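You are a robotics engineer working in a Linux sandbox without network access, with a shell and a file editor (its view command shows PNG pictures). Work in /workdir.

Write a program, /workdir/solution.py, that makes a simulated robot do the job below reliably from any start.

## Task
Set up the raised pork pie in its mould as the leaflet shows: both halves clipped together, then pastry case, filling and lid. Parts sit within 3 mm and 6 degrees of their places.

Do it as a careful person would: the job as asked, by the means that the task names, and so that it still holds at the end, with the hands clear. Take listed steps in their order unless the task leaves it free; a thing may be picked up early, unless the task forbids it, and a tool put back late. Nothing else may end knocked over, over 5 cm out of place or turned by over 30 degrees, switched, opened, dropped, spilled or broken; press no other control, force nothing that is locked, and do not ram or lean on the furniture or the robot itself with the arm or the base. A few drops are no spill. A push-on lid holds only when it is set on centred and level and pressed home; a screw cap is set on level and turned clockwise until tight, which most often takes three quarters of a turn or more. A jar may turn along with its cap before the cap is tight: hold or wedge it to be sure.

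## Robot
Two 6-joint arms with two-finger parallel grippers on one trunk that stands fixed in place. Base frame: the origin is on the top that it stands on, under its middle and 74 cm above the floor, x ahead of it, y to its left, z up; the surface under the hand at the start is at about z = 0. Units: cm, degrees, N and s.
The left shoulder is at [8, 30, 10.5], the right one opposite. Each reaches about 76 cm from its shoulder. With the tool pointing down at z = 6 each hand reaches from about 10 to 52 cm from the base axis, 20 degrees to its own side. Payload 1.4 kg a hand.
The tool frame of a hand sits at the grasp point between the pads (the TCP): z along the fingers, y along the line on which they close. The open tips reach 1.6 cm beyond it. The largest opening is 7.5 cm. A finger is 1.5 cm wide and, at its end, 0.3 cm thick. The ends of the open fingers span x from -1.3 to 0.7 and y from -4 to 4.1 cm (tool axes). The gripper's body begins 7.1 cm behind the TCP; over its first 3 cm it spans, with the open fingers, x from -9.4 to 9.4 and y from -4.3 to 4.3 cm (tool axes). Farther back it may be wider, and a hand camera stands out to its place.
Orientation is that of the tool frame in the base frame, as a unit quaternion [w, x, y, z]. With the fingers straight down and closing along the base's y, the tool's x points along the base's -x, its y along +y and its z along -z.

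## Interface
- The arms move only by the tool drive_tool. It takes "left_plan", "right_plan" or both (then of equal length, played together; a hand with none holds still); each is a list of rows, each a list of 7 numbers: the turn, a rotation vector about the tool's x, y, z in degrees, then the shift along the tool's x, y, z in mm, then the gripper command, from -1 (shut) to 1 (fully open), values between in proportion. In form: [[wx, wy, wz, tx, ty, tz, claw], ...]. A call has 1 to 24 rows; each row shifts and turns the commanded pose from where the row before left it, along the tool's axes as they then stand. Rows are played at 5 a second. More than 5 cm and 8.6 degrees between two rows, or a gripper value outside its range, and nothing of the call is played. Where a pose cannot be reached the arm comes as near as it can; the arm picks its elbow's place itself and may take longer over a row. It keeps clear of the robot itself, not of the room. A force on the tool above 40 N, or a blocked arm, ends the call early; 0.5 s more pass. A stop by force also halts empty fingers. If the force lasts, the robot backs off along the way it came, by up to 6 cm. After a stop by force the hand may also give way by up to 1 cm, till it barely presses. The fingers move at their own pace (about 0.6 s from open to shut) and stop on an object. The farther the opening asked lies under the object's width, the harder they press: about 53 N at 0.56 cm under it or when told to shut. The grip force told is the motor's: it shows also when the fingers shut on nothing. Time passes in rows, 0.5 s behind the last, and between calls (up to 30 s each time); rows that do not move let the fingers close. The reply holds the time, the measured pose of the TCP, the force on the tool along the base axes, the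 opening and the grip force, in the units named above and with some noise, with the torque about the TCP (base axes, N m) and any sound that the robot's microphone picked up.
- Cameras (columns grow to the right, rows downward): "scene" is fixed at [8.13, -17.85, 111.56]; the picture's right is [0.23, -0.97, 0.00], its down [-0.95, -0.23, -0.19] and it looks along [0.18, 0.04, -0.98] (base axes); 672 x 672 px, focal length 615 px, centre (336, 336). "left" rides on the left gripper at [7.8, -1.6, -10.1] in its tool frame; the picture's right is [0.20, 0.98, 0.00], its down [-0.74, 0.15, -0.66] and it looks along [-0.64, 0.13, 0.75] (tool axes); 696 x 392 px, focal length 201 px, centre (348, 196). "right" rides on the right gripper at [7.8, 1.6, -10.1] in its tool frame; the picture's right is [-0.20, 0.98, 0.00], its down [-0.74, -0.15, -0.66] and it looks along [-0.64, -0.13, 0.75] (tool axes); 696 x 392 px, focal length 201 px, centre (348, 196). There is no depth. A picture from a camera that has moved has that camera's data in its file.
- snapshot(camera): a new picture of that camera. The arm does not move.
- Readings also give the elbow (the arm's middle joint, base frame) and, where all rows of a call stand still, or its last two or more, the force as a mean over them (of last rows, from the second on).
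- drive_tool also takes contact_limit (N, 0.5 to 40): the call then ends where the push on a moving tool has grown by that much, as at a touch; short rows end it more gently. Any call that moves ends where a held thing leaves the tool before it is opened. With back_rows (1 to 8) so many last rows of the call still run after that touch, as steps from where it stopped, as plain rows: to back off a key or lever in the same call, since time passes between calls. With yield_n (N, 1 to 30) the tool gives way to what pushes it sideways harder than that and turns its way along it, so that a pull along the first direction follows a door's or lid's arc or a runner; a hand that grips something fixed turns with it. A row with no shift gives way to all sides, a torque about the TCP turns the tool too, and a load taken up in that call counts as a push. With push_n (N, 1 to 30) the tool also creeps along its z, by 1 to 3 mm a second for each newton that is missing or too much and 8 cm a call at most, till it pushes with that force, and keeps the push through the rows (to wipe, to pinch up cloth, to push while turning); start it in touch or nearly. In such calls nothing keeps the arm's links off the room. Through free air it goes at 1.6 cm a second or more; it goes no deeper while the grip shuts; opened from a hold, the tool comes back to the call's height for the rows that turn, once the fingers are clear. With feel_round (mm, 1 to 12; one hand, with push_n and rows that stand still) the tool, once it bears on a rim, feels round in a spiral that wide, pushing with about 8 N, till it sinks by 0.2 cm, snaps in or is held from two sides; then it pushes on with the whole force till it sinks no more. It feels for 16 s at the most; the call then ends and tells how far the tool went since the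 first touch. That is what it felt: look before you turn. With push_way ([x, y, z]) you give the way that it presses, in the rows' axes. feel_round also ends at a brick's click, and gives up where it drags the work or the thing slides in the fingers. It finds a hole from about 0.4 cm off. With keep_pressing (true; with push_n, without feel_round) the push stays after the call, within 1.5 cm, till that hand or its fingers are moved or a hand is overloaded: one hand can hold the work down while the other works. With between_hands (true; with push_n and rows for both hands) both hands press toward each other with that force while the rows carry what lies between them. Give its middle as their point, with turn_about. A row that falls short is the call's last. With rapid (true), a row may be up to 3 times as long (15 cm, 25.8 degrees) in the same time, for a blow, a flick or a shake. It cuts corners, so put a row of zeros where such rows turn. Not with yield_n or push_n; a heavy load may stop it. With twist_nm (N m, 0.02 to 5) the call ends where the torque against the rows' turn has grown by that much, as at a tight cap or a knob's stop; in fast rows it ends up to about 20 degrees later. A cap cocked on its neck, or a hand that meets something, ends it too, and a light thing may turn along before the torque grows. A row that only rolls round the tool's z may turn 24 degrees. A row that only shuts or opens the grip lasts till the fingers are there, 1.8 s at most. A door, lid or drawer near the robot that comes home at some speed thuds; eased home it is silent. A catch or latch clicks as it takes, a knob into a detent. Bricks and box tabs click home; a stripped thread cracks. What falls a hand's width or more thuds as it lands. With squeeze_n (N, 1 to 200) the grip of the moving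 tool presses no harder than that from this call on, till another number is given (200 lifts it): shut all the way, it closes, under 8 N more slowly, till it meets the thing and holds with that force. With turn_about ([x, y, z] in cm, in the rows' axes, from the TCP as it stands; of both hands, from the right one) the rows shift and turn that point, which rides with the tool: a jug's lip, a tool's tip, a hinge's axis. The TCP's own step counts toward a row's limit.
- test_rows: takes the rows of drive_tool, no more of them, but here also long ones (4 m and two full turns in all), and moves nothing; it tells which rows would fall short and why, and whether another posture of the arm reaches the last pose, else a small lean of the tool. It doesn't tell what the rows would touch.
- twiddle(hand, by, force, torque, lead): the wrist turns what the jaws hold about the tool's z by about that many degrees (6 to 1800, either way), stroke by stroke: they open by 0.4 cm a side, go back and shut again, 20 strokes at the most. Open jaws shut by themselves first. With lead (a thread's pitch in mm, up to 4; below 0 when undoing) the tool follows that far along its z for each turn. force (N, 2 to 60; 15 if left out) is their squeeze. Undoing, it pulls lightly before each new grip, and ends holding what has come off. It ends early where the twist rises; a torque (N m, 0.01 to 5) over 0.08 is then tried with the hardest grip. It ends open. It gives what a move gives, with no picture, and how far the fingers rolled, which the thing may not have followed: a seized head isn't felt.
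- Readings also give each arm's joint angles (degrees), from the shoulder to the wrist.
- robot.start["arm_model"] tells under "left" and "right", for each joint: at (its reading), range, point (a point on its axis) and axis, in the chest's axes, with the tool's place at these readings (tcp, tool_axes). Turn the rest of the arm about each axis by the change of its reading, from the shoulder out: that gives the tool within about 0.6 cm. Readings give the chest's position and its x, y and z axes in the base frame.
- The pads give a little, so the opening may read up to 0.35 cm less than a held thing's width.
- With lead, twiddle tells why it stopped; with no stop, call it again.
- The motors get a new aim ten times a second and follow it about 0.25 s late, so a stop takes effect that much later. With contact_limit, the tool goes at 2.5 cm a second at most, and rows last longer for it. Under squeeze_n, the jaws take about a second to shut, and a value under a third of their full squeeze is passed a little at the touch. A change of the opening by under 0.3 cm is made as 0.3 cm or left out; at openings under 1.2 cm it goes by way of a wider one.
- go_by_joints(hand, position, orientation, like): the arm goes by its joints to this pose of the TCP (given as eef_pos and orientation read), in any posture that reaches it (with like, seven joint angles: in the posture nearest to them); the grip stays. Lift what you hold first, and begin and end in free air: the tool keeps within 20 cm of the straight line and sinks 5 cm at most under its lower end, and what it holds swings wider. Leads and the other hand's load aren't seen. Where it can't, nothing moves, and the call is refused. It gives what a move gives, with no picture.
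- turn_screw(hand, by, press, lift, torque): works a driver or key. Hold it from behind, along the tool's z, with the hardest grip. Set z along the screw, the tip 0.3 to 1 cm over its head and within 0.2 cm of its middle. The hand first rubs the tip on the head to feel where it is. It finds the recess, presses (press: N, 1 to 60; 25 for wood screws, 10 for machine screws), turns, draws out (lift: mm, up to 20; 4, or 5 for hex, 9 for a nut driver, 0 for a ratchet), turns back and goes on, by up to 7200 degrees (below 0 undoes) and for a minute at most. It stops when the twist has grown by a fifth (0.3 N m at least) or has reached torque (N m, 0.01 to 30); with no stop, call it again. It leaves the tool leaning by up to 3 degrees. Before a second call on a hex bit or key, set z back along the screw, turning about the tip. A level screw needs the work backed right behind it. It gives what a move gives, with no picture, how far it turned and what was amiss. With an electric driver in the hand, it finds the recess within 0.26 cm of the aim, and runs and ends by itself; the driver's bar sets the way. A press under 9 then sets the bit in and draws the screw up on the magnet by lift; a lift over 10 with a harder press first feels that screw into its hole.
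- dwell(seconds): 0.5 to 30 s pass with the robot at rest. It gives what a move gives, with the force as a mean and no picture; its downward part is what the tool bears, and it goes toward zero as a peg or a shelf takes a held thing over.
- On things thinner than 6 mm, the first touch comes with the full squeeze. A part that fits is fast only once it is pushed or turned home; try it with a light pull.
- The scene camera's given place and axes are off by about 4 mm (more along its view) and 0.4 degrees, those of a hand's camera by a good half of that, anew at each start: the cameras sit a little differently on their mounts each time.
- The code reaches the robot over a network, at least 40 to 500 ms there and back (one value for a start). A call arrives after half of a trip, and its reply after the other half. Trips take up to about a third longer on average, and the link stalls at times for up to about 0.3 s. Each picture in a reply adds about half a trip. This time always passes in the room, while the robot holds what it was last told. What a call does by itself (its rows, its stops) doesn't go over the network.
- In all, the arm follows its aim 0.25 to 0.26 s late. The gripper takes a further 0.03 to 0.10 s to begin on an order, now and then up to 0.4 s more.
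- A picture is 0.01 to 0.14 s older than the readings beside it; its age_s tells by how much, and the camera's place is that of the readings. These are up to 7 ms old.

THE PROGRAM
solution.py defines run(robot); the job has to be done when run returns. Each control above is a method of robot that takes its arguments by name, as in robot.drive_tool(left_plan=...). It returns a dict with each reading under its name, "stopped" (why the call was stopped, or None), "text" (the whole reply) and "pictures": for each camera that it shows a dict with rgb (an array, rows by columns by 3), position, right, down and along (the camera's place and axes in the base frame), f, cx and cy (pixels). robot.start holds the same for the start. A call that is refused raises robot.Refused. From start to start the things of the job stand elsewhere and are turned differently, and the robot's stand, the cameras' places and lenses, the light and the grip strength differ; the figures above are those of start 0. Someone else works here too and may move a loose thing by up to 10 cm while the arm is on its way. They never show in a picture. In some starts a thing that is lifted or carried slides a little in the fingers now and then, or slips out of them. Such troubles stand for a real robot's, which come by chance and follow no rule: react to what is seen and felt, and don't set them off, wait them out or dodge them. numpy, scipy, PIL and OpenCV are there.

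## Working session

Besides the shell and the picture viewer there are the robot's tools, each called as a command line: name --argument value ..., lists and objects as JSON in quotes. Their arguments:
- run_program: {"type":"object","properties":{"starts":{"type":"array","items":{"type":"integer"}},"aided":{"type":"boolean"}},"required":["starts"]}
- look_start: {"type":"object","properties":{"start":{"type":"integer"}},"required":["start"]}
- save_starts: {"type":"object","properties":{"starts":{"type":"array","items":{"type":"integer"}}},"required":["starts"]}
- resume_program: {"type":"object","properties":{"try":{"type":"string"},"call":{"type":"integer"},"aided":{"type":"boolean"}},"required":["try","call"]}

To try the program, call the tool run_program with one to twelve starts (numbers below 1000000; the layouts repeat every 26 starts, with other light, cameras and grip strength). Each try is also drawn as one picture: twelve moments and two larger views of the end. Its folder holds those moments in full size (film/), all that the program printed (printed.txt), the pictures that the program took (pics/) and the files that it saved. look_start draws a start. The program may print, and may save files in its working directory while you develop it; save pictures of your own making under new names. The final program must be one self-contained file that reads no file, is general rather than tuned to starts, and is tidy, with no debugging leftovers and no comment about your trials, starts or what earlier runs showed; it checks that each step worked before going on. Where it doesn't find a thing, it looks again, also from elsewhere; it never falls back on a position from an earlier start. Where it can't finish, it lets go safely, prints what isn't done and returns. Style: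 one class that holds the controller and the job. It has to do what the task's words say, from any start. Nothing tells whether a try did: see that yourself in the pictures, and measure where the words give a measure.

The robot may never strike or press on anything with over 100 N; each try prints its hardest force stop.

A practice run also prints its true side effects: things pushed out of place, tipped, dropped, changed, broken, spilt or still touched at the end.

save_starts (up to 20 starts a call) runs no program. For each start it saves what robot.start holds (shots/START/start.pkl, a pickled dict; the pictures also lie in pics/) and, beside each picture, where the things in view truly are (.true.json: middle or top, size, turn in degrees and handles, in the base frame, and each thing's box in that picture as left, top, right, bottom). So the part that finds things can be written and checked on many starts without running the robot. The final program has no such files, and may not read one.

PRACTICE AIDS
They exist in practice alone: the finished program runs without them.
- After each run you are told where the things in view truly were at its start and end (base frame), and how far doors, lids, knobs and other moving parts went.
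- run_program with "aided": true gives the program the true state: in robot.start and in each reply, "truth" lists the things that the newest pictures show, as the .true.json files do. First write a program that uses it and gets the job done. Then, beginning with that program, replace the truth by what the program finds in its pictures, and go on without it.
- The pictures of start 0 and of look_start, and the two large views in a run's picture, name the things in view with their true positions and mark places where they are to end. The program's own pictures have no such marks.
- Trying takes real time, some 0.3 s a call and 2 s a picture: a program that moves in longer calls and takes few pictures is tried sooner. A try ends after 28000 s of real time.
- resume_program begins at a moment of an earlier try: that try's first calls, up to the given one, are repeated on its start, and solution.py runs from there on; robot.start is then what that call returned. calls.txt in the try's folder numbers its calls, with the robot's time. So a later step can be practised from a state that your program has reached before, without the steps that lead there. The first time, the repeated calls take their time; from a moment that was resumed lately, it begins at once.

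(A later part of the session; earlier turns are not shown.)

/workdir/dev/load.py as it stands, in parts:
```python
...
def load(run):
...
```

```bash
cd /workdir && cat src/g_job.py; cat dev/harness.py; cat stub.py; cat tools/log.sh tools/sum.sh tools/ed.py
```

```text
    # ------------------------------------------------------------ handling

    def pick(self, part):
        """Takes a part and lifts it, and gives the take; or finds it in its place after all."""
        take = self.choose_take(part)
        for _ in range(4):
            hand = take.hand
            for other in self.hands:
                if other is not hand:
                    self.park(other)
            hand.opening = 7.5
            hover = within_reach(hand.arm, self.backed_off(part.pose @ take.on_part, 6))
            self.travel(hand, hover)
            self.inspect(hand, part)
            if self.misfit(part)[0] < 1 and self.is_seated(hand, part):
                return None
            take = self.choose_take(part)
            gap, angle = apart(hover, self.backed_off(part.pose @ take.on_part, 6))
            if take.hand is hand and gap < 3.5 and angle < 35:
                break
        else:
            raise Setback(f'the {part.kind.name} keeps moving')
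        hand.opening = take.grip.opening
        self.tried_grips.append(take.grip)
        for height in (3, 0):
            goal = within_reach(hand.arm, self.backed_off(part.pose @ take.on_part, height), 0)
            self.glide(hand, goal, pace=1.2)
            before = part.pose
            self.look(hand, ([part], FLAT if is_flat(part.pose) else CLOSE))
            if part.support < SURE or apart(before, part.pose)[0] > 1:
                raise Setback(f'the {part.kind.name} is not where it was')
        self.settle(hand, part.pose @ take.on_part, (0.2, 0.2))
        self.look(hand, ([part], FLAT if is_flat(part.pose) else CLOSE))
        self.close_on(hand, part, take.grip)
        self.glide(hand, within_reach(hand.arm, self.backed_off(hand.pose, 3), 0), pace=0.8)
        self.look(hand)
        return take

    def close_on(self, hand, part, grip):
        """Shuts the fingers, which centre the part between them, and checks their width."""
        sort = part.kind
        off = inv(hand.pose) @ part.pose @ grip.pose
        self.set_fingers(hand, 0, rows=8, squeeze_n=sort.squeeze)
        if not 0.75 * grip.width < hand.width < grip.width + 0.45:
            raise Setback(f'the fingers missed the {sort.name}')
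        hand.part, hand.grip, hand.support, hand.held_width = part, grip, 0, hand.width
        ratio = (hand.width + 0.08) / grip.width if sort.squeeze < 10 else 1
        hand.mesh = squashed(sort.mesh, grip.pose[:3, 1], ratio)
        hand.sunk = hand.bumped = False
        hand.hold = hand.grasp = (frame(off[:3, 3] * (1, 0, 1), rotvec(off) * (0, 1, 0))
                                  @ inv(grip.pose))

    def let_go(self, hand, extra=1.2):
        """Opens the fingers a little round the part."""
        part = hand.part
        part.pose = hand.pose @ hand.hold
        part.stood, part.fell = apply(part.pose, part.kind.mesh.middle * (1, 1, 0)), None
        self.set_fingers(hand, max(hand.width, hand.grip.width) + extra, rows=3)
        hand.part = None

    def line_up(self, hand, goal, tolerance, away=UP, moves=6):
        """Steers the tool to the pose that `goal` gives, looking after each move."""
        for _ in range(moves):
            if norm(self.misses(hand, hand.pose, goal(), tolerance)).max() < 1:
                return
            if norm(self.misses(hand, hand.pose, goal(), (0.5, 0.5))).max() > 1:
                self.glide(hand, goal(), pace=0.8)
            else:
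                self.settle(hand, goal(), tolerance, away)
            self.watch_mould(hand)
        if norm(self.misses(hand, hand.pose, goal(), tolerance)).max() > 4:
            raise Setback(f'the {hand.part.kind.name} cannot be lined up')

    def height_over(self, hand, goal):
        """How far the held part's foot is above where it would be with the tool at the goal."""
        return (self.key_points(hand, hand.pose) - self.key_points(hand, goal))[:4, 2].mean()

    def put_aside(self, hand):
        """Stands the held part on the board, to be taken in another way, or else puts it back."""
        part = hand.part
        release = self.good_stopover(part, hand, hand.grip, hand.hold)
        if release is None:
            release = part.pose
        self.travel(hand, within_reach(hand.arm, shift(z=2.5) @ release @ inv(hand.hold)))
        self.look(hand)
        self.glide(hand, within_reach(hand.arm, shift(z=0.7) @ release @ inv(hand.hold), 0), pace=0.6)
        self.look(hand)
        points = apply(hand.pose @ hand.hold, part.kind.points)
        by_its_ends = abs(hand.pose[2, 1]) > 0.6
        gap = 0.15 if by_its_ends else 0.3 if part.kind is FILLING else -0.05
        self.dip(hand, (points[:, 2] - self.ground(points)).min() - gap)
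        if by_its_ends:
            self.let_go(hand, 0.7)
            back = frame(-4 * unit(hand.pose[:3, 2] * (1, 1, 0)))
            self.glide(hand, within_reach(hand.arm, back @ hand.pose, 0), pace=0.4)
        else:
            self.let_go(hand)
        part.pose = self.at_rest(part.kind, levelled(part.pose, 0) if tilt(part.pose) < 45 else part.pose)
        self.glide(hand, within_reach(hand.arm, shift(z=3.5) @ hand.pose), pace=1)

    def slide_in(self, hand, tool):
        """Feels for the plate beside a half's place, then swings the half in by the wrist."""
        outward = (tool() @ hand.hold)[:3, 1]
        self.line_up(hand, lambda: self.short_of(hand, tool(z=0.6), -0.7 * outward, WRIST),
                     (0.25, 0.15), outward + UP)
        self.dip(hand, self.height_over(hand, tool()) + 0.25)
        floor = self.height_over(hand, tool())
        self.dip(hand, -0.2)
        for press in (0.05, 0.15, 0.25):
            goal = tool(y=-press - 0.1 * len(self.placed(HALF)), z=floor + 0.2)
            self.nudge(hand, self.best_turn(hand, goal, (0.1, 0.5), [WRIST]), outward, free=False)
            self.watch_mould(hand)
            flanges = apply(inv(tool() @ hand.hold) @ hand.pose @ hand.hold, [(6, 0, 0), (-6, 0, 0)])
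            if flanges[:, 1].max() < 0.13 and abs(flanges[:, 0].mean()) < 0.2:
                break
        self.dip(hand, max(0.1, self.height_over(hand, tool(z=floor)) + 0.05))

    def lower_in(self, hand, tool):
        """Finds the mouth of the held part's place with a short dip, then takes it down."""
        sort = hand.part.kind
        out, probe = 0.2 * (sort is CLIP), sort.mouth - 0.6
        for x, y in ((0, 0), (0, 0), (0.12, 0), (-0.12, 0), (0, 0.1), (0, -0.1)):
            self.line_up(hand, lambda: self.short_of(hand, tool(out + x, y, sort.mouth), -0.6 * UP,
                                                     SHOULDER), (sort.leeway, 0.2))
            self.dip(hand, self.height_over(hand, tool(z=probe)))
            hand.bumped = True
            self.watch_mould(hand)
            if self.height_over(hand, tool(z=probe)) < 0.3:
                break
            self.dip(hand, -0.7)
            self.watch_mould(hand)
        else:
            raise Setback(f'the {sort.name} does not go in')
        hand.sunk = True
        for height in np.linspace(probe, sort.drop, 1 + round((probe - sort.drop) / 1.8))[1:]:
            self.glide(hand, tool(z=height), pace=0.4, free=False)
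            self.watch_mould(hand)
            if self.height_over(hand, tool(z=height)) > 0.5:
                raise Setback(f'the {sort.name} sticks on its way down')

    def push_home(self, hand):
        """Brings a clip that is on its flanges to its place, and the flanges with it."""
        def goal(z):
            return self.place_near(CLIP, hand.pose @ hand.hold) @ shift(-0.08, 0, z) @ inv(hand.hold)

        self.line_up(hand, lambda: goal(0.2), (0.12, 0.2), moves=3)
        self.dip(hand, self.height_over(hand, goal(-0.05)))

    def seat(self, hand, planned):
        """Puts the held part in its place."""
        part, sort = hand.part, hand.part.kind

        def seat():
            return min(self.seats(part), key=lambda seat: apart(seat, planned)[1])

        def tool(x=0.0, y=0.0, z=0.0):
            return seat() @ shift(x, y, z) @ inv(hand.hold)

        def above():
            return within_reach(hand.arm, tool(y=1.1, z=6.4) if sort is HALF else tool(z=sort.mouth + 1.5))

        self.travel(hand, above())
        self.watch_mould(hand, WIDE)
        if self.base.support < SURE:
            self.inspect(hand, self.base)
            self.travel(hand, above())
            self.watch_mould(hand, WIDE)
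        self.line_up(hand, above, (0.4, 0.5) if sort is HALF else (1, 1))
        if sort is HALF:
            self.slide_in(hand, tool)
        else:
            self.lower_in(hand, tool)
        if sort is CLIP:
            self.push_home(hand)
        elif sort is FILLING:
            self.line_up(hand, lambda: tool(z=sort.drop), (0.12, 0.2), moves=3)
        self.let_go(hand)
        part.pose = levelled(part.pose, seat()[2, 3])
        self.glide(hand, within_reach(hand.arm, self.backed_off(hand.pose, 4), 0), pace=1)
        if not self.is_seated(hand, part):
            raise Setback('the {} is {:.1f} cm and {:.0f} degrees off its place'.format(
                sort.name, *self.misfit(part)))

    def is_seated(self, hand, part):
        """Looks at a part that has been let go near its place; counts it as placed if it is."""
        sort = part.kind
        view = self.look(hand, ([self.base], FLAT))
        self.focus(view, [part])
        place = self.place_near(sort, part.pose)
        starts = [levelled(part.pose, place[2, 3]), place]
        starts += [place @ shift(x, y) for x, y in ((0.3, 0), (-0.3, 0), (0, 0.3), (0, -0.3))]
        down = max((rated_fit(view, sort, start, FLAT, 0.2) for start in starts),
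                   key=lambda found: found.support)
        perched = max((rated_fit(view, sort, shift(z=up) @ down.pose, LOOSE, 0.4)
                       for up in (0.7, 1.5, 2.5)), key=lambda found: found.support)
        found = perched if perched.support > max(1.3 * down.support, SURE) else down
        part.pose, part.support = found.pose, found.support
        if found.support < 0.2:
            raise Setback(f'the {sort.name} has not stayed in its place')
        gap, angle = self.misfit(part)
        can_be_bettered = sort in (HALF, CLIP, LID) and part.tries < 5
        if gap < (0.25 if can_be_bettered else 0.5) and angle < (4.5 if can_be_bettered else 14):
            part.placed, self.tried_grips = True, []
        return part.placed

    # ------------------------------------------------------------ the steps

    def get_bearings(self):
        """Finds the board roughly, to move the arms clear of it, and then again in full view."""
        self.scene_view(anew=True)
        for hand in self.hands:
            self.park(hand)
        self.scene_view(anew=True)

    def survey(self):
        for hand in self.hands:
            self.park(hand)
        self.take_stock(self.scene_view())

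    def hunt(self, part):
        """Looks for a missing part from the hands, all over the top."""
        for hand, bearing in itertools.product(self.hands, (-50, 0, 50)):
            self.park(next(other for other in self.hands if other is not hand))
            goal = frame(hand.arm.foot, (0, 0, bearing)) @ shift(x=24, z=10) @ POINTING_DOWN
            self.travel(hand, within_reach(hand.arm, goal))
            found = self.search(self.look(hand), part, goal[:3, 3], 25)
            if found and found.rating >= 0.4:
                part.pose = found.pose
                return
        self.mirages.clear()
        raise Setback(f'the {part.kind.name} is not in sight')

    def to_do(self):
        return [part for part in self.parts if not part.placed]

    def step(self):
        """Takes the next part to its place, or to where it can be taken there from."""
        for hand in self.hands:
            if hand.part:
                self.put_aside(hand)
        self.survey()
        if not self.to_do():
            return
        part = self.to_do()[0]
        for each in (self.base, part):
            if each.pose is None:
                self.hunt(each)
        take = self.pick(part)
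        if take and take.seat is not None:
            self.seat(take.hand, take.seat)

    def back_off(self):
        """Lifts the hands clear after a setback."""
        for hand in self.hands:
            if hand.part and hand.width < hand.held_width - 0.15:
                hand.part.pose, hand.part = None, None
            if not hand.part and hand.opening == 0:
                self.set_fingers(hand, hand.width + 1.2)
            if hand.pose[2, 3] < 14:
                lifted = self.backed_off(hand.pose, 6 if hand.part else 4)
                self.glide(hand, within_reach(hand.arm, lifted, 0), pace=0.8)
            hand.sunk = False

    def clear_away(self):
        """Leaves the hands empty and out of the way."""
        for hand in self.hands:
            if hand.part:
                self.put_aside(hand)
        self.survey()

    def attempt(self, action):
        """Does something; after a setback, backs off and gives False."""
        try:
            action()
            return True
        except Setback as setback:
            print(f'Setback: {setback}.')
            if action != self.back_off:
                self.attempt(self.back_off)
            return False

    def run(self):
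        any(self.attempt(self.get_bearings) for _ in range(3))
        while self.board is not None and self.to_do() and self.to_do()[0].tries < 10:
            self.to_do()[0].tries += 1
            self.attempt(self.step)
        if self.board is not None:
            any(self.attempt(self.clear_away) for _ in range(3))
        left = ', '.join(part.kind.name for part in self.to_do())
        print(f'Not in place: {left}.' if left else 'The pie is set up.')


def run(robot):
    PieMaker(robot).run()
"""dev only: records replies, logs what the controller does, saves overlays."""
import pickle,traceback,time,os,zlib
from dbg import *
import pie
class Rec:
    def __init__(s,robot):s.r=robot;s.start=robot.start;s.Refused=robot.Refused;s.calls=[];s.truth=robot.start.get('truth');s.last=robot.start
    def __getattr__(s,n):
        def f(**k):
            r=getattr(s.r,n)(**k);s.calls.append((n,k,r));s.truth=r.get('truth') or s.truth
            if 'clock' in r:s.last=r
            return r
        return f
class Replay:
    class Refused(Exception):pass
    def __init__(s,path):s.start,s.log=pickle.load(open(path,'rb'));s.i=0
    def __getattr__(s,n):
        def f(**k):
            if s.i>=len(s.log):raise SystemExit('end of log')
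            m,k0,r=s.log[s.i];s.i+=1
            if m!=n or k.get('camera')!=k0.get('camera'):raise SystemExit(f'diverged at {s.i}')
            return r
        return f
def f6(T):return '[%.2f %.2f %.2f|%.1f %.1f %.1f]'%(*T[:3,3],*rotvec(T))
def nm(p):return p.kind.name.split()[1]
class Dev(pie.PieMaker):
    def __init__(s,robot,out='.'):
        s.out=out;s.f=open(out+'/dev.log','w');s.depth=0;s.n=0;s.states=[];os.makedirs(out+'/ov',exist_ok=True);super().__init__(robot)
    def say(s,*a):print('%3d'%len(s.robot.calls),' '*s.depth,*a,file=s.f,flush=True)
    def save(s,v,items,text):
        k=len(s.robot.calls);cv2.imwrite(f'{s.out}/ov/{k:03d}.jpg',draw(v,items,2,None,f'{k} {text}')[...,::-1],[1,92])
    def look(s,hand,*stages):
        before=hand.pose;s.view=None;watched=[p for ps,_ in stages for p in ps];g=hand.part and hand.grasp
        try:return super().look(hand,*stages)
        finally:
            v=s.view;t=f'look {hand.side[0]} fix {norm(hand.pose[:3,3]-before[:3,3]):.2f} brd {s.bs:.2f}';T=s.robot.truth
            def err(kind,pose):
                e=T and vs_truth(s,pie.Record(kind=kind,pose=pose),T)
                return ' e(%.1f %.1f %.1f %.0f %d/%d)'%(*e[0],e[1],*e[2]) if e else ''
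            items=[(BOARD,s.board,(0,255,255))]+[(p.kind.mesh,p.pose) for p in watched if p.pose is not None]
            if hand.part:
                t+=f' held {hand.support:.2f} at {f6(inv(s.base.pose)@hand.pose@hand.hold)}{err(hand.part.kind,hand.pose@hand.hold)} Fz{hand.force[2]}';items.append((hand.mesh,hand.pose@hand.hold,(0,0,255)))
                if hand.grasp is not g:t+=' SLID'+f6(hand.grasp@inv(g))
            for p in watched:
                if p.pose is None:continue
                q=inv(s.base.pose if p.placed else s.board)@p.pose
                t+=f' {nm(p)} {getattr(p,"support",0):.2f}/{getattr(p,"shown",0):.1f}[%.2f %.2f %.1f]'%(*q[:2,3],heading(q))+(err(p.kind,p.pose) if not hand.part and p is watched[-1] else '')
            s.say(t)
            if v is not None:s.save(v,items,'')
            s.states.append(dict(call=len(s.robot.calls),side=hand.side,cam=hand.pose@hand.mount,tool=hand.pose,width=hand.width,board=s.board,held=hand.part and (nm(hand.part),hand.pose@hand.hold),grasp=g,parts=[(nm(p),p.pose,p.placed) for p in s.standing()]))
    def snapshot(s,c):s.view=super().snapshot(c);return s.view
    bs=0
    def register(s,*a,**k):r=super().register(*a,**k);s.bs=r.support;return r
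    def inspect(s,hand,part):
        r=super().inspect(hand,part);e=s.robot.truth and vs_truth(s,part,s.robot.truth)
        s.say('inspect',nm(part),'%.2f'%r.rating,f6(inv(s.board)@part.pose),'e(%.1f %.1f %.1f %.0f %d/%d)'%(*e[0],e[1],*e[2]) if e else '');s.save(s.view,[(BOARD,s.board,(0,255,255)),(part.kind.mesh,part.pose)],'inspect');return r
    def take_stock(s,v):
        super().take_stock(v);t=[]
        for p in [s.base]+s.parts:
            if p.placed:continue
            e=p.pose is not None and s.robot.truth and vs_truth(s,p,s.robot.truth)
            if p.pose is None:t.append(nm(p)+' MISSING')
            elif e and (norm(e[0])>.8 or abs(e[1])>8 or abs(e[2][0]-e[2][1])>9):t.append(f'{nm(p)} off {e}')
        s.say('stock',*t);s.save(v,[(BOARD,s.board,(0,255,255))]+[(p.kind.mesh,p.pose) for p in s.standing()],'stock')
    def choose_take(s,part):
        t=super().choose_take(part);s.say('take',nm(part),t.hand.side,'%.1f'%t.cost,f6(t.on_part@POINTING_DOWN),'aside' if t.seat is None else '',joints_for(t.hand.arm,part.pose@t.on_part).round());return t
    def nudge(s,hand,turn,*a,**k):
        r=hand.read;super().nudge(hand,turn,*a,**k);s.say(' nudge',' '.join('J%d %.2f(%+.2f)'%(i+1,turn[i],hand.read[i]-r[i]-turn[i]) for i in range(6) if turn[i] or abs(hand.read[i]-r[i])>.15))
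    def glide(s,hand,*goals,**k):
        super().glide(hand,*goals,**k);s.say(' glide',hand.side[0],len(goals),goals[-1][:3,3].round(),'miss',hand.pose[:3,3]-goals[-1][:3,3])
    def set_fingers(s,hand,o,*a,**k):
        super().set_fingers(hand,o,*a,**k);s.say('fingers',round(o,2),'->',hand.width,s.robot.last[hand.side+'_grasp_force'],'N')
    def back_off(s):
        import sys;s.say('SETBACK',sys.exc_info()[1]);super().back_off()
    def check_stay(s,v,part):
        s.focus(v,[part]);a=rated_fit(v,part.kind,part.pose,FLAT,.2).support;b=s.search(v,part,part.pose[:3,3],14) if a<.55 else None
        s.say(' stay',nm(part),'%.2f'%a,b and '%.2f at %.1f'%(b.rating,norm(apply(b.pose-part.pose,part.kind.centre))));super().check_stay(v,part)
    def is_seated(s,hand,part):
        try:return super().is_seated(hand,part)
        finally:s.save(s.view,[(p.kind.mesh,p.pose) for p in(s.base,part) if p.pose is not None],'seated');s.say('SEATED',nm(part),part.placed,'s%.2f'%getattr(part,'support',0),'%.2f %.1f'%s.misfit(part),f6(inv(s.base.pose)@part.pose),'TRUE',true_on_base(s.robot.truth))
    def play(s,hand,aims,**k):
        super().play(hand,aims,**k)
        for line in s.robot.last['text'].split('\n'):
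            if any(w in line.lower() for w in('sound','heard','microphone','short','click','thud')):s.say('!!',line[:200])
def go(robot,out='.',main=None):
    r=Rec(robot);m=Dev(r,out)
    try:main(m) if main else m.run()
    except Exception as e:
        m.say(traceback.format_exc());print('FAILED',repr(e)[:300])
    finally:
        if not isinstance(robot,Replay):pickle.dump((r.start,r.calls),open(out+'/calls.pkl','wb'))
        pickle.dump(m.states,open(out+'/states.pkl','wb'))
import sys
sys.path.insert(0,'/workdir/dev')
import harness
def run(robot): harness.go(robot)
#!/bin/sh
# log.sh run from to : compact log
awk -v a=${2:-0} -v b=${3:-99999} '$1>=a && $1<=b' runs/$1*/dev.log | grep -v "${SKIP:-glide\|nudge\|stay}" | sed 's/look \([rl]\) fix/\1/; s/ brd//; s/  */ /g; s/-0\.0\([] |)]\)/0\1/g; s/0\.0\([] |)]\)/0\1/g;s/\([^0-9]\)0\./\1./g' | cut -c1-${W:-200}
#!/bin/sh
# sum.sh RUNNO : setbacks and seats of each try
for d in /workdir/runs/$1*/; do echo "== $(basename $d) $(tail -1 $d/dev.log | cut -c1-4)"; grep -h "SETBACK\|SEATED\|Error\|!!\|stock .*\(MISS\|off\)" $d/dev.log | sed 's/  */ /g; s/SEATED \([a-z]*\) True/\1/; s/-0\.0\([] |)]\)/0\1/g; s/0\.0\([] |)]\)/0\1/g;s/\([^0-9]\)0\./\1./g; s/a move was stopped: stopped in//; s/; the commanded pose.*//;s/array//g' | awk '{ if ($0 ~ /TRUE/ && $2!="lid") { n=substr($2,1,3); if ($2=="SEATED") n=substr($3,1,3); split($0,a,"TRUE"); s=""; r=a[2]; while (match(r, n "\\([^)]*\\)")) { s=s " " substr(r,RSTART+3,RLENGTH-3); r=substr(r,RSTART+RLENGTH)}; print a[1] "T" s } else print }' | cut -c1-${W:-220}; done
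def sub(f,a,b,n=1):
    s=open(f).read();assert s.count(a)>=1,(f,a);open(f,'w').write(s.replace(a,b) if n==0 else s.replace(a,b,n))
def between(f,a,b,new):
    s=open(f).read();i=s.index(a);j=s.index(b,i) if b else len(s);open(f,'w').write(s[:i]+new+s[j:])
A,B,C,D,E,F,G=['/workdir/src/'+n+'.py' for n in 'a_geometry b_shapes c_vision d_see e_move f_plan g_job'.split()];H='/workdir/dev/harness.py'
```

```bash
cd /workdir && W=230 tools/log.sh 023_start16 195 250
```

```text
195 r .03 .90 held .45 at [6.24 -.17 .55|1.0 -.9 -4.9] e(-.1 -.2 0 -2 1/1) Fz.5 SLID[.00 -.00 .00|0 0 0] base .37/.2[.00 -.05 2.0] half .59/.5[.03 -.08 -179.1] half .43/.4[-.17 .07 -.3]
197 fingers 2.4 -> 2.35 .1 N
199 r .08 .88 base .80/.2[.02 -.05 .2] e(-.1 0 -.1 0 0/0)
199 SEATED clip True s.54 .13 1.3 [6.02 -.01 .30|0 0 -1.3] TRUE hal(-.1 -.05 0 0/0) hal(-.1 .05 0 -1/0) cli(-.05 0 0 -1/0) cli(-.15 0 0 -1/0)
202 stock
202 take case right 3.6 [-.49 .00 5.80|0 -20 0] [-35. 37. 66. 61. -13. -40.]
205 r .24 .86
205 inspect case .56 [19.01 11.37 1.50|0 0 97.1] e(.1 .1 0 1 0/0)
205 take case right 3.6 [-.49 .00 5.80|0 -20 0] [-35. 38. 66. 62. -13. -41.]
207 r .08 .87 case .54/1.0[19.08 11.31 96.9] e(0 0 0 1 0/0)
209 r .10 .87 case .53/1.0[19.13 11.32 96.9] e(0 0 0 1 0/0)
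210 r .01 .87 case .53/1.0[19.14 11.31 96.9] e(0 0 0 1 0/0)
211 fingers 0 -> 5.08 6.2 N
213 r .03 .86 held .59 at [19.15 11.44 3.24|.3 -.4 96.6] e(.1 -.1 -.1 1 0/1) Fz-1.3 SLID[-.00 -.00 .00|0 0 0]
217 r .28 .89 held .62 at [-.35 .06 7.32|.4 .1 .9] e(0 0 0 1 0/1) Fz-.5 SLID[.00 -.00 .00|0 0 0] base .73/.4[.05 -.01 -.2] half .50/.3[.02 -.10 -178.9] half .59/.4[-.16 .08 -.3]
219 r .09 .90 held .62 at [-.38 .20 6.45|1.4 -.1 .8] e(0 0 0 1 1/2) Fz.2 SLID[-.00 .00 .00|0 0 0] base .65/.4[.09 -.00 -.2] half .47/.3[.01 -.11 -178.8] half .60/.4[-.15 .10 -.3]
223 r .09 .87 held .61 at [-.14 .00 6.34|1.3 -.7 .6] e(0 0 0 1 1/2) Fz-.4 SLID[-.00 .00 -.00|0 0 0] base .65/.4[.09 .00 -.2] half .47/.3[.01 -.11 -178.8] half .55/.4[-.14 .11 -.2]
225 r .03 .89 held .62 at [-.06 .12 6.14|1.0 -.9 .4] e(.1 0 0 0 1/2) Fz-.8 SLID[-.00 -.00 -.00|0 0 0] base .75/.4[.10 -.00 0] half .44/.3[.01 -.11 -178.9] half .52/.4[-.14 .11 -.1]
227 r .06 .87 held .60 at [-.06 -.08 5.00|-1.5 -.5 .5] e(.1 0 0 0 2/2) Fz-.9 SLID[.00 -.00 -.00|0 0 0] base .67/.4[.07 .01 0] half .46/.3[.01 -.11 -178.8] half .53/.4[-.14 .12 0]
229 r .08 .87 held .57 at [-.19 -.14 3.15|-.4 0 .8] e(.1 0 0 -0 0/1) Fz-1.3 SLID[-.00 -.00 -.00|0 0 0] base .62/.4[.02 -.00 .1] half .42/.3[-.00 -.11 -178.8] half .52/.4[-.13 .12 .1]
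231 r .06 .90 held .57 at [-.14 .02 1.41|0 -.3 .5] e(0 0 .1 -0 0/1) Fz-1.4 SLID[-.00 -.00 -.00|0 0 0] base .61/.5[-.03 .01 .2] half .42/.3[-.01 -.11 -178.8] half .47/.4[-.12 .12 .1]
232 fingers 7.2 -> 5.83 .1 N
234 r .12 .88 base .56/.4[-.03 -.01 -.1] e(0 0 -.1 -0 0/0)
234 SEATED case True s.30 .32 .9 [-.17 -.27 .70|0 0 -.9] TRUE hal(-.2 -.25 3.5 0/0) hal(-.1 -.15 3.5 0/2) cli(-.05 -.2 3.5 0/1) cli(-.15 -.2 3.5 0/1) cas(-.2 -.3 0 0/0)
237 stock clip off (array([ 17.17, 5.16, -11.66]), -79.71143962285791, (6, 36)) clip off (array([ 20.09, 8.43, -13.7 ]), -175.2506376789816, (90, 36))
237 SETBACK the mould clip cannot be reached
238 stock clip off (array([ 17.17, 5.16, -11.46]), -79.71143962285791, (6, 34)) clip off (array([ 20.09, 8.43, -13.5 ]), -175.2506376789816, (90, 34))
238 SETBACK the mould clip cannot be reached
239 stock clip off (array([ 17.17, 5.16, -11.26]), -79.71143962285791, (6, 33)) clip off (array([ 20.09, 8.43, -13.3 ]), -175.2506376789816, (90, 33))
239 SETBACK the mould clip cannot be reached
240 stock clip off (array([ 17.17, 5.06, -11.06]), -79.71143962285791, (6, 31)) clip off (array([ 20.09, 8.33, -13.1 ]), -175.2506376789816, (90, 31))
240 SETBACK the mould clip cannot be reached
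241 stock clip off (array([ 17.17, 5.06, -10.96]), -79.71143962285791, (6, 30)) clip off (array([ 20.09, 8.33, -13. ]), -175.2506376789816, (90, 30))
241 SETBACK the mould clip cannot be reached
242 stock clip off (array([ 17.17, 4.96, -10.86]), -79.71143962285791, (6, 29)) clip off (array([ 20.09, 8.23, -12.9 ]), -175.2506376789816, (90, 29))
242 SETBACK the mould clip cannot be reached
243 stock clip off (array([ 17.17, 4.96, -10.66]), -78.71143962285791, (6, 28)) clip off (array([ 20.09, 8.23, -12.7 ]), -174.2506376789816, (90, 28))
243 SETBACK the mould clip cannot be reached
244 stock clip off (array([ 17.17, 4.96, -10.56]), -78.71143962285791, (6, 27)) clip off (array([ 20.09, 8.23, -12.6 ]), -174.2506376789816, (90, 27))
244 SETBACK the mould clip cannot be reached
245 stock clip off (array([ 17.17, 4.96, -10.46]), -78.71143962285791, (6, 26)) clip off (array([ 20.09, 8.23, -12.5 ]), -174.2506376789816, (90, 26))
245 SETBACK the mould clip cannot be reached
246 stock clip off (array([ 17.17, 4.96, -10.36]), -78.71143962285791, (6, 25)) clip off (array([ 20.09, 8.23, -12.4 ]), -174.2506376789816, (90, 25))
246 SETBACK the mould clip cannot be reached
247 stock clip off (array([ 17.17, 4.96, -10.26]), -78.71143962285791, (6, 24)) clip off (array([ 20.09, 8.23, -12.3 ]), -174.2506376789816, (90, 24))
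```

```bash
cd /workdir && ls runs/023_start16*/ runs/023_start16*/ov | tr '\n' ' ' | cut -c1-1500; cat tools/mont.py; cat tools/zoom.py
```

```text
runs/023_start16/: calls.pkl calls.txt dev.log film film.png ov pics printed.txt solution.py states.pkl  runs/023_start16/ov: 007.jpg 010.jpg 012.jpg 014.jpg 016.jpg 019.jpg 023.jpg 025.jpg 027.jpg 029.jpg 031.jpg 035.jpg 037.jpg 041.jpg 044.jpg 047.jpg 049.jpg 051.jpg 052.jpg 055.jpg 059.jpg 061.jpg 063.jpg 065.jpg 069.jpg 073.jpg 076.jpg 079.jpg 081.jpg 083.jpg 084.jpg 087.jpg 091.jpg 093.jpg 095.jpg 097.jpg 099.jpg 101.jpg 103.jpg 105.jpg 107.jpg 111.jpg 114.jpg 116.jpg 118.jpg 120.jpg 121.jpg 124.jpg 126.jpg 128.jpg 130.jpg 132.jpg 134.jpg 136.jpg 138.jpg 142.jpg 144.jpg 148.jpg 152.jpg 154.jpg 155.jpg 157.jpg 159.jpg 161.jpg 164.jpg 166.jpg 168.jpg 171.jpg 175.jpg 177.jpg 179.jpg 181.jpg 183.jpg 187.jpg 191.jpg 195.jpg 199.jpg 202.jpg 205.jpg 207.jpg 209.jpg 210.jpg 213.jpg 217.jpg 219.jpg 223.jpg 225.jpg 227.jpg 229.jpg 231.jpg 234.jpg 237.jpg 238.jpg 239.jpg 240.jpg 241.jpg 242.jpg 243.jpg 244.jpg 245.jpg 246.jpg 247.jpg 
import sys
from PIL import Image, ImageDraw
out=sys.argv[1];cols=int(sys.argv[2]);sc=float(sys.argv[3]);fs=sys.argv[4:]
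ims=[Image.open(f).convert('RGB') for f in fs]
W=int(max(i.width for i in ims)*sc);H=int(max(i.height for i in ims)*sc)
S=Image.new('RGB',(W*cols,H*((len(ims)+cols-1)//cols)))
for i,(f,im) in enumerate(zip(fs,ims)):
    c=im.resize((int(im.width*sc),int(im.height*sc)),Image.LANCZOS)
    ImageDraw.Draw(c).text((5,5),f.split('/')[-1],fill=(255,255,0),font_size=16)
    S.paste(c,((i%cols)*W,(i//cols)*H))
S.save(out)
import sys,numpy as np,cv2
from PIL import Image,ImageDraw
# out cols width gamma file:x0,y0,x1,y1 ...
out=sys.argv[1];cols=int(sys.argv[2]);W=int(sys.argv[3]);g=float(sys.argv[4]);cs=[]
for it in sys.argv[5:]:
    f,b=it.split(':');b=[int(x) for x in b.split(',')]
    im=Image.open(f).convert('RGB').crop(b);im=Image.fromarray((255*(np.asarray(im)/255.)**g).astype(np.uint8));s=W/im.width
    c=im.resize((W,int(im.height*s)),Image.BICUBIC);ImageDraw.Draw(c).text((5,5),f.split('/')[-1],fill=(255,255,0),font_size=16);cs.append(c)
H=max(c.height for c in cs);S=Image.new('RGB',(W*cols,H*((len(cs)+cols-1)//cols)))
for i,c in enumerate(cs): S.paste(c,((i%cols)*W,(i//cols)*H))
S.save(out)
```

```bash
cd /workdir && ls runs/023_start16/pics | tail -25 | tr '\n' ' '; python3 - <<E
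import pickle
s,c=pickle.load(open('runs/023_start16/calls.pkl','rb'))
for i in range(228,237):
    n,k,r=c[i]
    print(i+1,n,len(k.get('right_plan',[])),k.get('right_plan',[[0]])[-1][-1],r.get('right_gripper_width'),r.get('right_grasp_force'),r.get('right_force'))
E
python3 tools/mont.py /tmp/m.png 2 0.55 runs/023_start16/ov/{213,227,231,234}.jpg
```

```text
269_right.png 272_right.json 272_right.png 275_scene.json 275_scene.png 276_scene.json 276_scene.png 277_scene.json 277_scene.png 278_scene.json 278_scene.png 279_scene.json 279_scene.png 280_scene.json 280_scene.png 281_scene.json 281_scene.png 282_scene.json 282_scene.png 283_scene.json 283_scene.png 284_scene.json 284_scene.png 285_scene.json 285_scene.png 229 snapshot 0 0 None None None
230 drive_tool 10 -1.0 5.06 6.4 [0.7, -0.6, -1.4]
231 snapshot 0 0 None None None
232 drive_tool 3 0.9200000000000002 5.83 0.1 [-0.4, 0.6, 1.0]
233 drive_tool 14 0.9200000000000002 5.85 0.1 [0.1, -0.8, -2.9]
234 snapshot 0 0 None None None
235 drive_tool 24 0.9200000000000002 5.85 0.1 [0.0, 0.5, -2.5]
236 drive_tool 9 0.9200000000000002 5.85 0.0 [0.1, 0.1, -2.7]
237 snapshot 0 0 None None None
```

View /tmp/m.png

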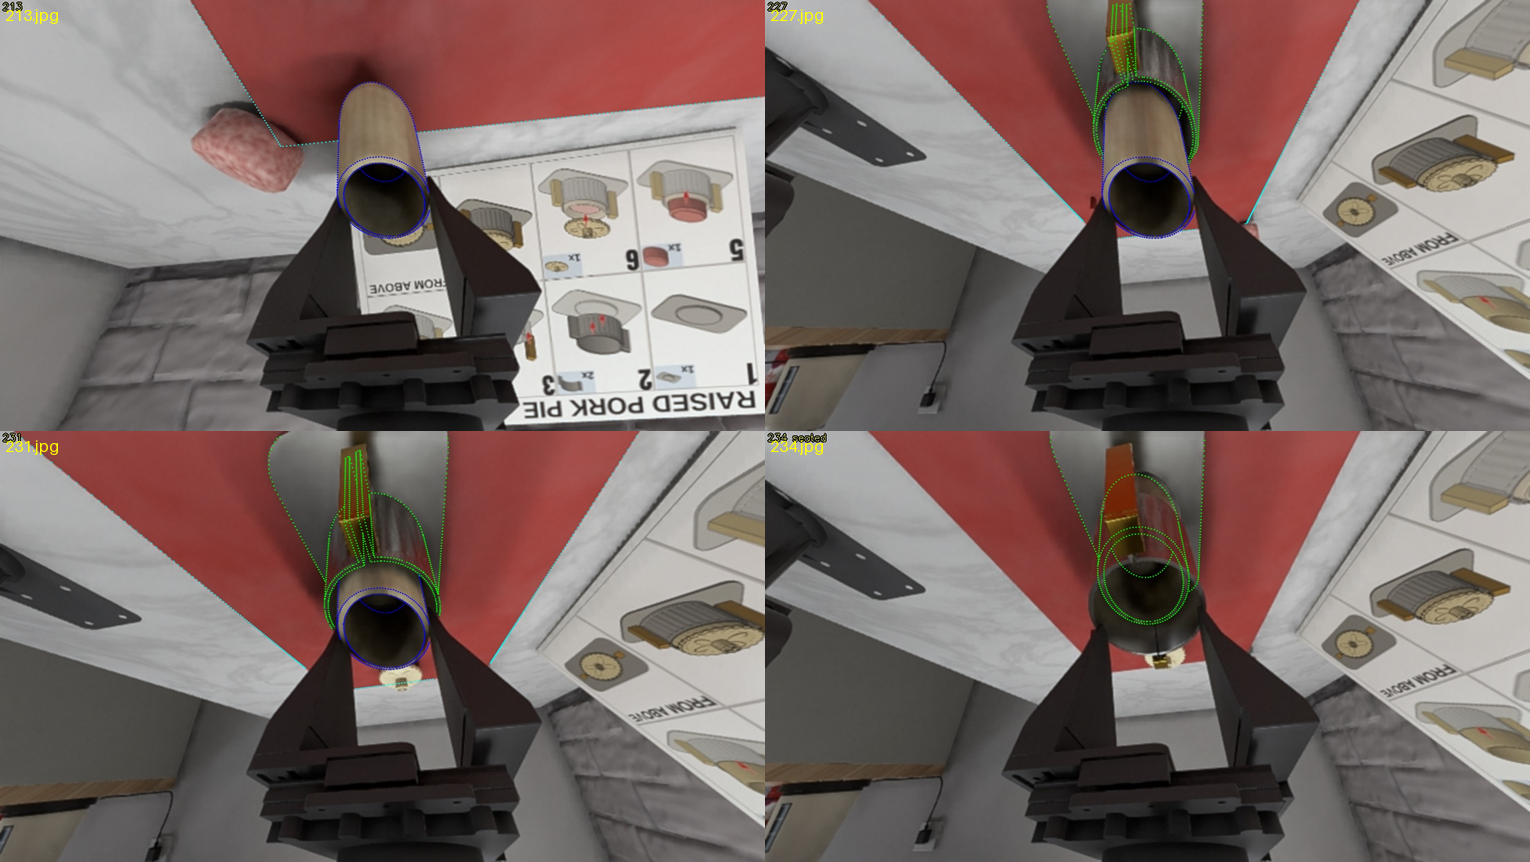

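```bash
cd /workdir && SKIP='nudge\|stay' W=200 tools/log.sh 023_start21 0 45; python3 - <<E
import pickle
s,c=pickle.load(open('runs/023_start21/calls.pkl','rb'))
for i in range(22,34):
    n,k,r=c[i]
    if n=='drive_tool':print(i+1,r['right_joint angles'] if 'right_plan' in k else r['left_joint angles'],r['text'][:330].replace('\n',' | '))
E
```

```text
 3 glide r 3 [ 1. -57. 16.] miss [-.01 .05 -.01]
 5 glide l 3 [ 1. 57. 16.] miss [-.02 . -.09]
 7 stock half off (array([-.91, -.13, .56]), -.3336452097044287, (92, 90))
 7 take half left .7 [.44 3.98 2.60|10.7 122.0 122.0] aside [ -8. 12. 109. 44. 3. 4.]
 9 glide l 2 [39. 25. 11.] miss [-.07 .13 .14]
 10 l .55 .78
 10 inspect half .60 [-29.14 6.49 .51|71.5 -75.5 -84.6] e(.1 -.1 .4 -0 91/90)
 10 take half left .6 [.44 3.98 2.60|10.7 122.0 122.0] aside [ -8. 9. 114. 38. 3. 4.]
 11 glide l 1 [39. 25. 7.] miss [-.02 .07 -.1 ]
 12 l .19 .69 half .52/1.0[-29.17 6.49 -101.8] e(.1 -.1 .4 0 91/90)
 13 glide l 1 [39. 25. 4.] miss [-.03 .18 -.01]
 14 l .06 .59 half .43/1.0[-29.22 6.51 -102.1] e(.1 -.1 .4 -0 91/90)
 15 l .03 .60 half .43/1.0[-29.21 6.50 -102.3] e(.1 -.1 .4 -0 91/90)
 16 fingers 0 -> 5.13 56.1 N
 17 glide l 1 [39. 25. 7.] miss [-.16 .1 -.29]
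 18 l .12 .71 held .47 at [-29.58 6.11 1.08|66.2 -77.3 -80.8] e(-.1 0 -.1 -0 90/90) Fz-1.4 SLID[.14 .00 .37|0 4.0 0]
 21 glide l 3 [29. 7. 8.] miss [ .06 -.22 -.14]
 22 l .09 .73 held .47 at [-16.01 -1.78 2.40|13.3 -24.2 -128.3] e(-.1 .3 .2 -4 22/21) Fz-1.1 SLID[-.00 .00 .00|0 0 0]
 23 glide l 1 [29. 7. 6.] miss [-.16 .04 -.08]
 24 l .03 .35 held .46 at [-16.40 -2.03 .76|11.7 -24.1 -128.3] e(-.2 .3 .1 -4 21/20) Fz-.5 SLID[-.00 -.00 .00|0 0 0]
 26 fingers 5.9 -> 5.93 .3 N
 27 glide l 1 [26. 5. 6.] miss [ .13 -.09 .21]
 28 !! left hand out of reach, approached as far as the arm can: row 10 (row 10: joint 4 at its end (1 is at the shoulder); short by .2 cm and 3.0 degrees)
 28 glide l 1 [26. 5. 10.] miss [ .13 -.06 .08]
 28 SETBACK there is no clear way
 29 !! left hand out of reach, approached as far as the arm can: row 9 (row 9: joint 4 at its end (1 is at the shoulder); short by .5 cm and 0 degrees)
 29 glide l 1 [26. 2. 12.] miss [ .34 2.56 -1.71]
 29 SETBACK there is no clear way
 30 glide l 1 [26. 1. 13.] miss [ .25 2.9 -1.9 ]
 30 SETBACK there is no clear way
 31 glide l 1 [27. 2. 14.] miss [ .07 3.16 -2.17]
 31 SETBACK there is no clear way
 32 !! left hand out of reach, approached as far as the arm can: row 2 (row 2: joint 4, 5, 6 at its end (1 is at the shoulder); short by 1.5 cm and 4.0 degrees)
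 32 glide l 1 [27. 4. 16.] miss [-.17 2.73 -4.58]
 32 SETBACK there is no clear way
 33 !! left hand out of reach, approached as far as the arm can: row 2 (row 2: joint 5, 6 at its end (1 is at the shoulder); short by 2.5 cm and 4.0 degrees)
 33 glide l 1 [28. 5. 15.] miss [-.2 1.83 -5.36]
 33 SETBACK there is no clear way
 34 !! left hand out of reach, approached as far as the arm can: row 2 (row 2: joint 5, 6 at its end (1 is at the shoulder); short by 2.2 cm and 2.0 degrees)
 34 glide l 1 [28. 6. 14.] miss [-.28 1.13 -4.07]
 34 SETBACK there is no clear way
 35 SETBACK there is no clear way
 36 !! left hand out of reach, approached as far as the arm can: row 2 (row 2: joint 5, 6 at its end (1 is at the shoulder); short by .3 cm and 0 degrees)
 36 glide l 1 [27. 7. 14.] miss [-.2 .73 -3.71]
 36 SETBACK there is no clear way
 37 glide l 1 [27. 7. 14.] miss [-.13 .7 -3.86]
 37 SETBACK there is no clear way
 38 glide l 1 [27. 7. 14.] miss [-.15 .8 -3.82]
 38 SETBACK there is no clear way
 39 glide l 1 [27. 7. 15.] miss [-.17 .8 -3.82]
 39 SETBACK there is no clear way
23 [70.5, 39.0, 0.0, 92.4, 78.2, 156.3, 41.0] clock: 78.1 | left_eef_pos: [29.19, 6.64, 6.41] | left_orientation: [0.316, 0.341, 0.747, 0.474] | left_force: [0.5, 0.9, -0.5] | left_wrist_torque: [-0.01, 0.03, 0.05] | left_gripper_width: 5.13 | left_grasp_force: 55.9 | left_joint angles: [70.5, 39.0, 0.0, 92.4, 78.2, 156.3, 41.0] | left_elbow: [12.2, 12.5, 30.99] | right_eef_pos: [1.24, -56.6
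25 [70.4, 39.9, 0.0, 92.5, 78.0, 156.4, 40.9] clock: 81.1 | left_eef_pos: [29.22, 6.65, 5.93] | left_orientation: [0.312, 0.345, 0.744, 0.479] | left_force: [-1.0, 0.7, 0.3] | left_wrist_torque: [-0.05, -0.06, 0.01] | left_gripper_width: 5.13 | left_grasp_force: 55.7 | left_joint angles: [70.4, 39.9, 0.0, 92.5, 78.0, 156.4, 40.9] | left_elbow: [12.3, 12.11, 30.7] | right_eef_pos: [1.24, -56.
26 [70.5, 40.0, 0.0, 92.5, 78.0, 156.5, 40.9] clock: 82.5 | left_eef_pos: [29.24, 6.64, 5.94] | left_orientation: [0.313, 0.345, 0.744, 0.479] | left_force: [0.6, -0.1, -0.1] | left_mean force: [-0.11, 0.35, 0.43] | left_wrist_torque: [-0.02, -0.03, -0.02] | left_gripper_width: 5.93 | left_grasp_force: 0.3 | left_joint angles: [70.5, 40.0, 0.0, 92.5, 78.0, 156.5, 40.9] | left_elbow: [12.3, 1
27 [76.7, 42.9, 0.0, 87.7, 87.5, 155.0, 55.3] clock: 88.0 | left_eef_pos: [25.98, 4.32, 6.09] | left_orientation: [0.352, 0.321, 0.751, 0.458] | left_force: [0.8, 2.5, -0.8] | left_wrist_torque: [0.01, 0.0, -0.06] | left_gripper_width: 5.93 | left_grasp_force: 0.1 | left_joint angles: [76.7, 42.9, 0.0, 87.7, 87.5, 155.0, 55.3] | left_elbow: [10.61, 10.58, 29.9] | right_eef_pos: [1.24, -56.65
28 [77.9, 34.4, 0.0, 91.4, 88.2, 160.0, 67.1] clock: 90.6 | left_eef_pos: [26.09, 4.23, 9.76] | left_orientation: [0.451, 0.241, 0.764, 0.394] | left_force: [0.6, 1.3, 0.0] | left_wrist_torque: [-0.03, -0.02, -0.01] | left_gripper_width: 5.93 | left_grasp_force: 0.0 | left_joint angles: [77.9, 34.4, 0.0, 91.4, 88.2, 160.0, 67.1] | left_elbow: [9.51, 13.51, 32.28] | left hand out of reach, ap
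29 [79.4, 32.3, 0.0, 94.4, 87.7, 165.3, 81.4] clock: 93.3 | left_eef_pos: [26.22, 3.42, 10.3] | left_orientation: [0.536, 0.168, 0.759, 0.329] | left_force: [0.2, 0.9, -0.7] | left_wrist_torque: [-0.03, -0.01, 0.02] | left_gripper_width: 5.93 | left_grasp_force: 0.1 | left_joint angles: [79.4, 32.3, 0.0, 94.4, 87.7, 165.3, 81.4] | left_elbow: [9.0, 14.2, 32.79] | left hand out of reach, appr
30 [79.5, 29.1, 0.0, 98.3, 87.5, 170.1, 94.2] clock: 97.7 | left_eef_pos: [26.8, 3.5, 11.3] | left_orientation: [0.6, 0.099, 0.749, 0.263] | left_force: [0.7, 0.1, -0.7] | left_wrist_torque: [0.01, -0.01, 0.01] | left_gripper_width: 5.93 | left_grasp_force: 0.0 | left_joint angles: [79.5, 29.1, 0.0, 98.3, 87.5, 170.1, 94.2] | left_elbow: [8.69, 15.41, 33.6] | right_eef_pos: [1.24, -56.66, 16
31 [79.2, 24.6, 0.0, 103.8, 87.5, 174.1, 105.2] clock: 102.0 | left_eef_pos: [27.28, 4.51, 12.53] | left_orientation: [0.646, 0.042, 0.734, 0.204] | left_force: [0.2, -0.5, -0.7] | left_wrist_torque: [-0.02, 0.04, -0.01] | left_gripper_width: 5.93 | left_grasp_force: 0.2 | left_joint angles: [79.2, 24.6, 0.0, 103.8, 87.5, 174.1, 105.2] | left_elbow: [8.41, 17.3, 34.51] | right_eef_pos: [1.24, 
32 [78.9, 23.4, 0.0, 109.8, 87.2, 176.5, 117.2] clock: 103.2 | left_eef_pos: [27.45, 5.7, 11.65] | left_orientation: [0.672, 0.0, 0.724, 0.159] | left_force: [-1.3, 0.3, 0.6] | left_wrist_torque: [-0.05, 0.0, 0.03] | left_gripper_width: 5.93 | left_grasp_force: 0.1 | left_joint angles: [78.9, 23.4, 0.0, 109.8, 87.2, 176.5, 117.2] | left_elbow: [8.4, 17.7, 34.7] | left hand out of reach, approa
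33 [78.6, 23.0, 0.0, 114.3, 82.0, 177.0, 119.2] clock: 104.4 | left_eef_pos: [27.5, 6.48, 10.15] | left_orientation: [0.678, -0.02, 0.721, 0.141] | left_force: [-2.3, -2.4, 7.0] | left_wrist_torque: [-0.24, 1.03, 0.2] | left_gripper_width: 5.93 | left_grasp_force: 0.1 | left_joint angles: [78.6, 23.0, 0.0, 114.3, 82.0, 177.0, 119.2] | left_elbow: [8.4, 17.9, 34.8] | left hand out of reach, app
34 [78.6, 20.3, 0.0, 117.5, 75.9, 177.4, 115.9] clock: 105.7 | left_eef_pos: [27.42, 6.79, 10.03] | left_orientation: [0.682, -0.032, 0.72, 0.124] | left_force: [-5.3, -3.3, 23.0] | left_wrist_torque: [-0.69, 3.16, 0.25] | left_gripper_width: 5.93 | left_grasp_force: 0.1 | left_joint angles: [78.6, 20.3, 0.0, 117.5, 75.9, 177.4, 115.9] | left_elbow: [8.2, 19.08, 35.31] | left hand out of reach
```

```bash
cd /workdir && grep -n "stock\|hunt\|SETBACK" runs/023_start2/dev.log | head -20 | cut -c1-200; ls runs/023_start2/ov | head -5
```

```text
3:  7  stock clip MISSING filling MISSING
17: 19  SETBACK a move was stopped: stopped in row 24 (right hand): the held thing left the tool; the commanded pose is now the measured one
21: 24  stock clip MISSING filling MISSING
46: 50  stock clip MISSING filling MISSING
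64: 65  SETBACK a move was stopped: stopped in row 10 (right hand): the held thing left the tool; the commanded pose is now the measured one
68: 70  stock clip MISSING filling MISSING
92: 94  stock clip MISSING filling MISSING
127:128  stock clip MISSING filling MISSING
168:166  stock clip MISSING filling MISSING
217:213  stock clip MISSING filling MISSING
222:217  SETBACK the mould clip cannot be reached
227:220  stock clip off (array([18.23, -1.66, -0.  ]), 142.72117739877046, (0, 0)) filling MISSING
228:220  SETBACK the mould clip cannot be reached
232:221  stock clip off (array([18.23, -1.66, -0.  ]), 142.72117739877046, (0, 0)) filling MISSING
233:221  SETBACK the mould clip cannot be reached
237:222  stock clip off (array([18.23, -1.66, -0.  ]), 142.72117739877046, (0, 0)) filling MISSING
238:222  SETBACK the mould clip cannot be reached
242:223  stock clip off (array([18.23, -1.66, -0.  ]), 142.72117739877046, (0, 0)) filling MISSING
243:223  SETBACK the mould clip cannot be reached
247:224  stock clip off (array([18.23, -1.66, -0.  ]), 142.72117739877046, (0, 0)) filling MISSING
007.jpg
010.jpg
012.jpg
014.jpg
015.jpg
```

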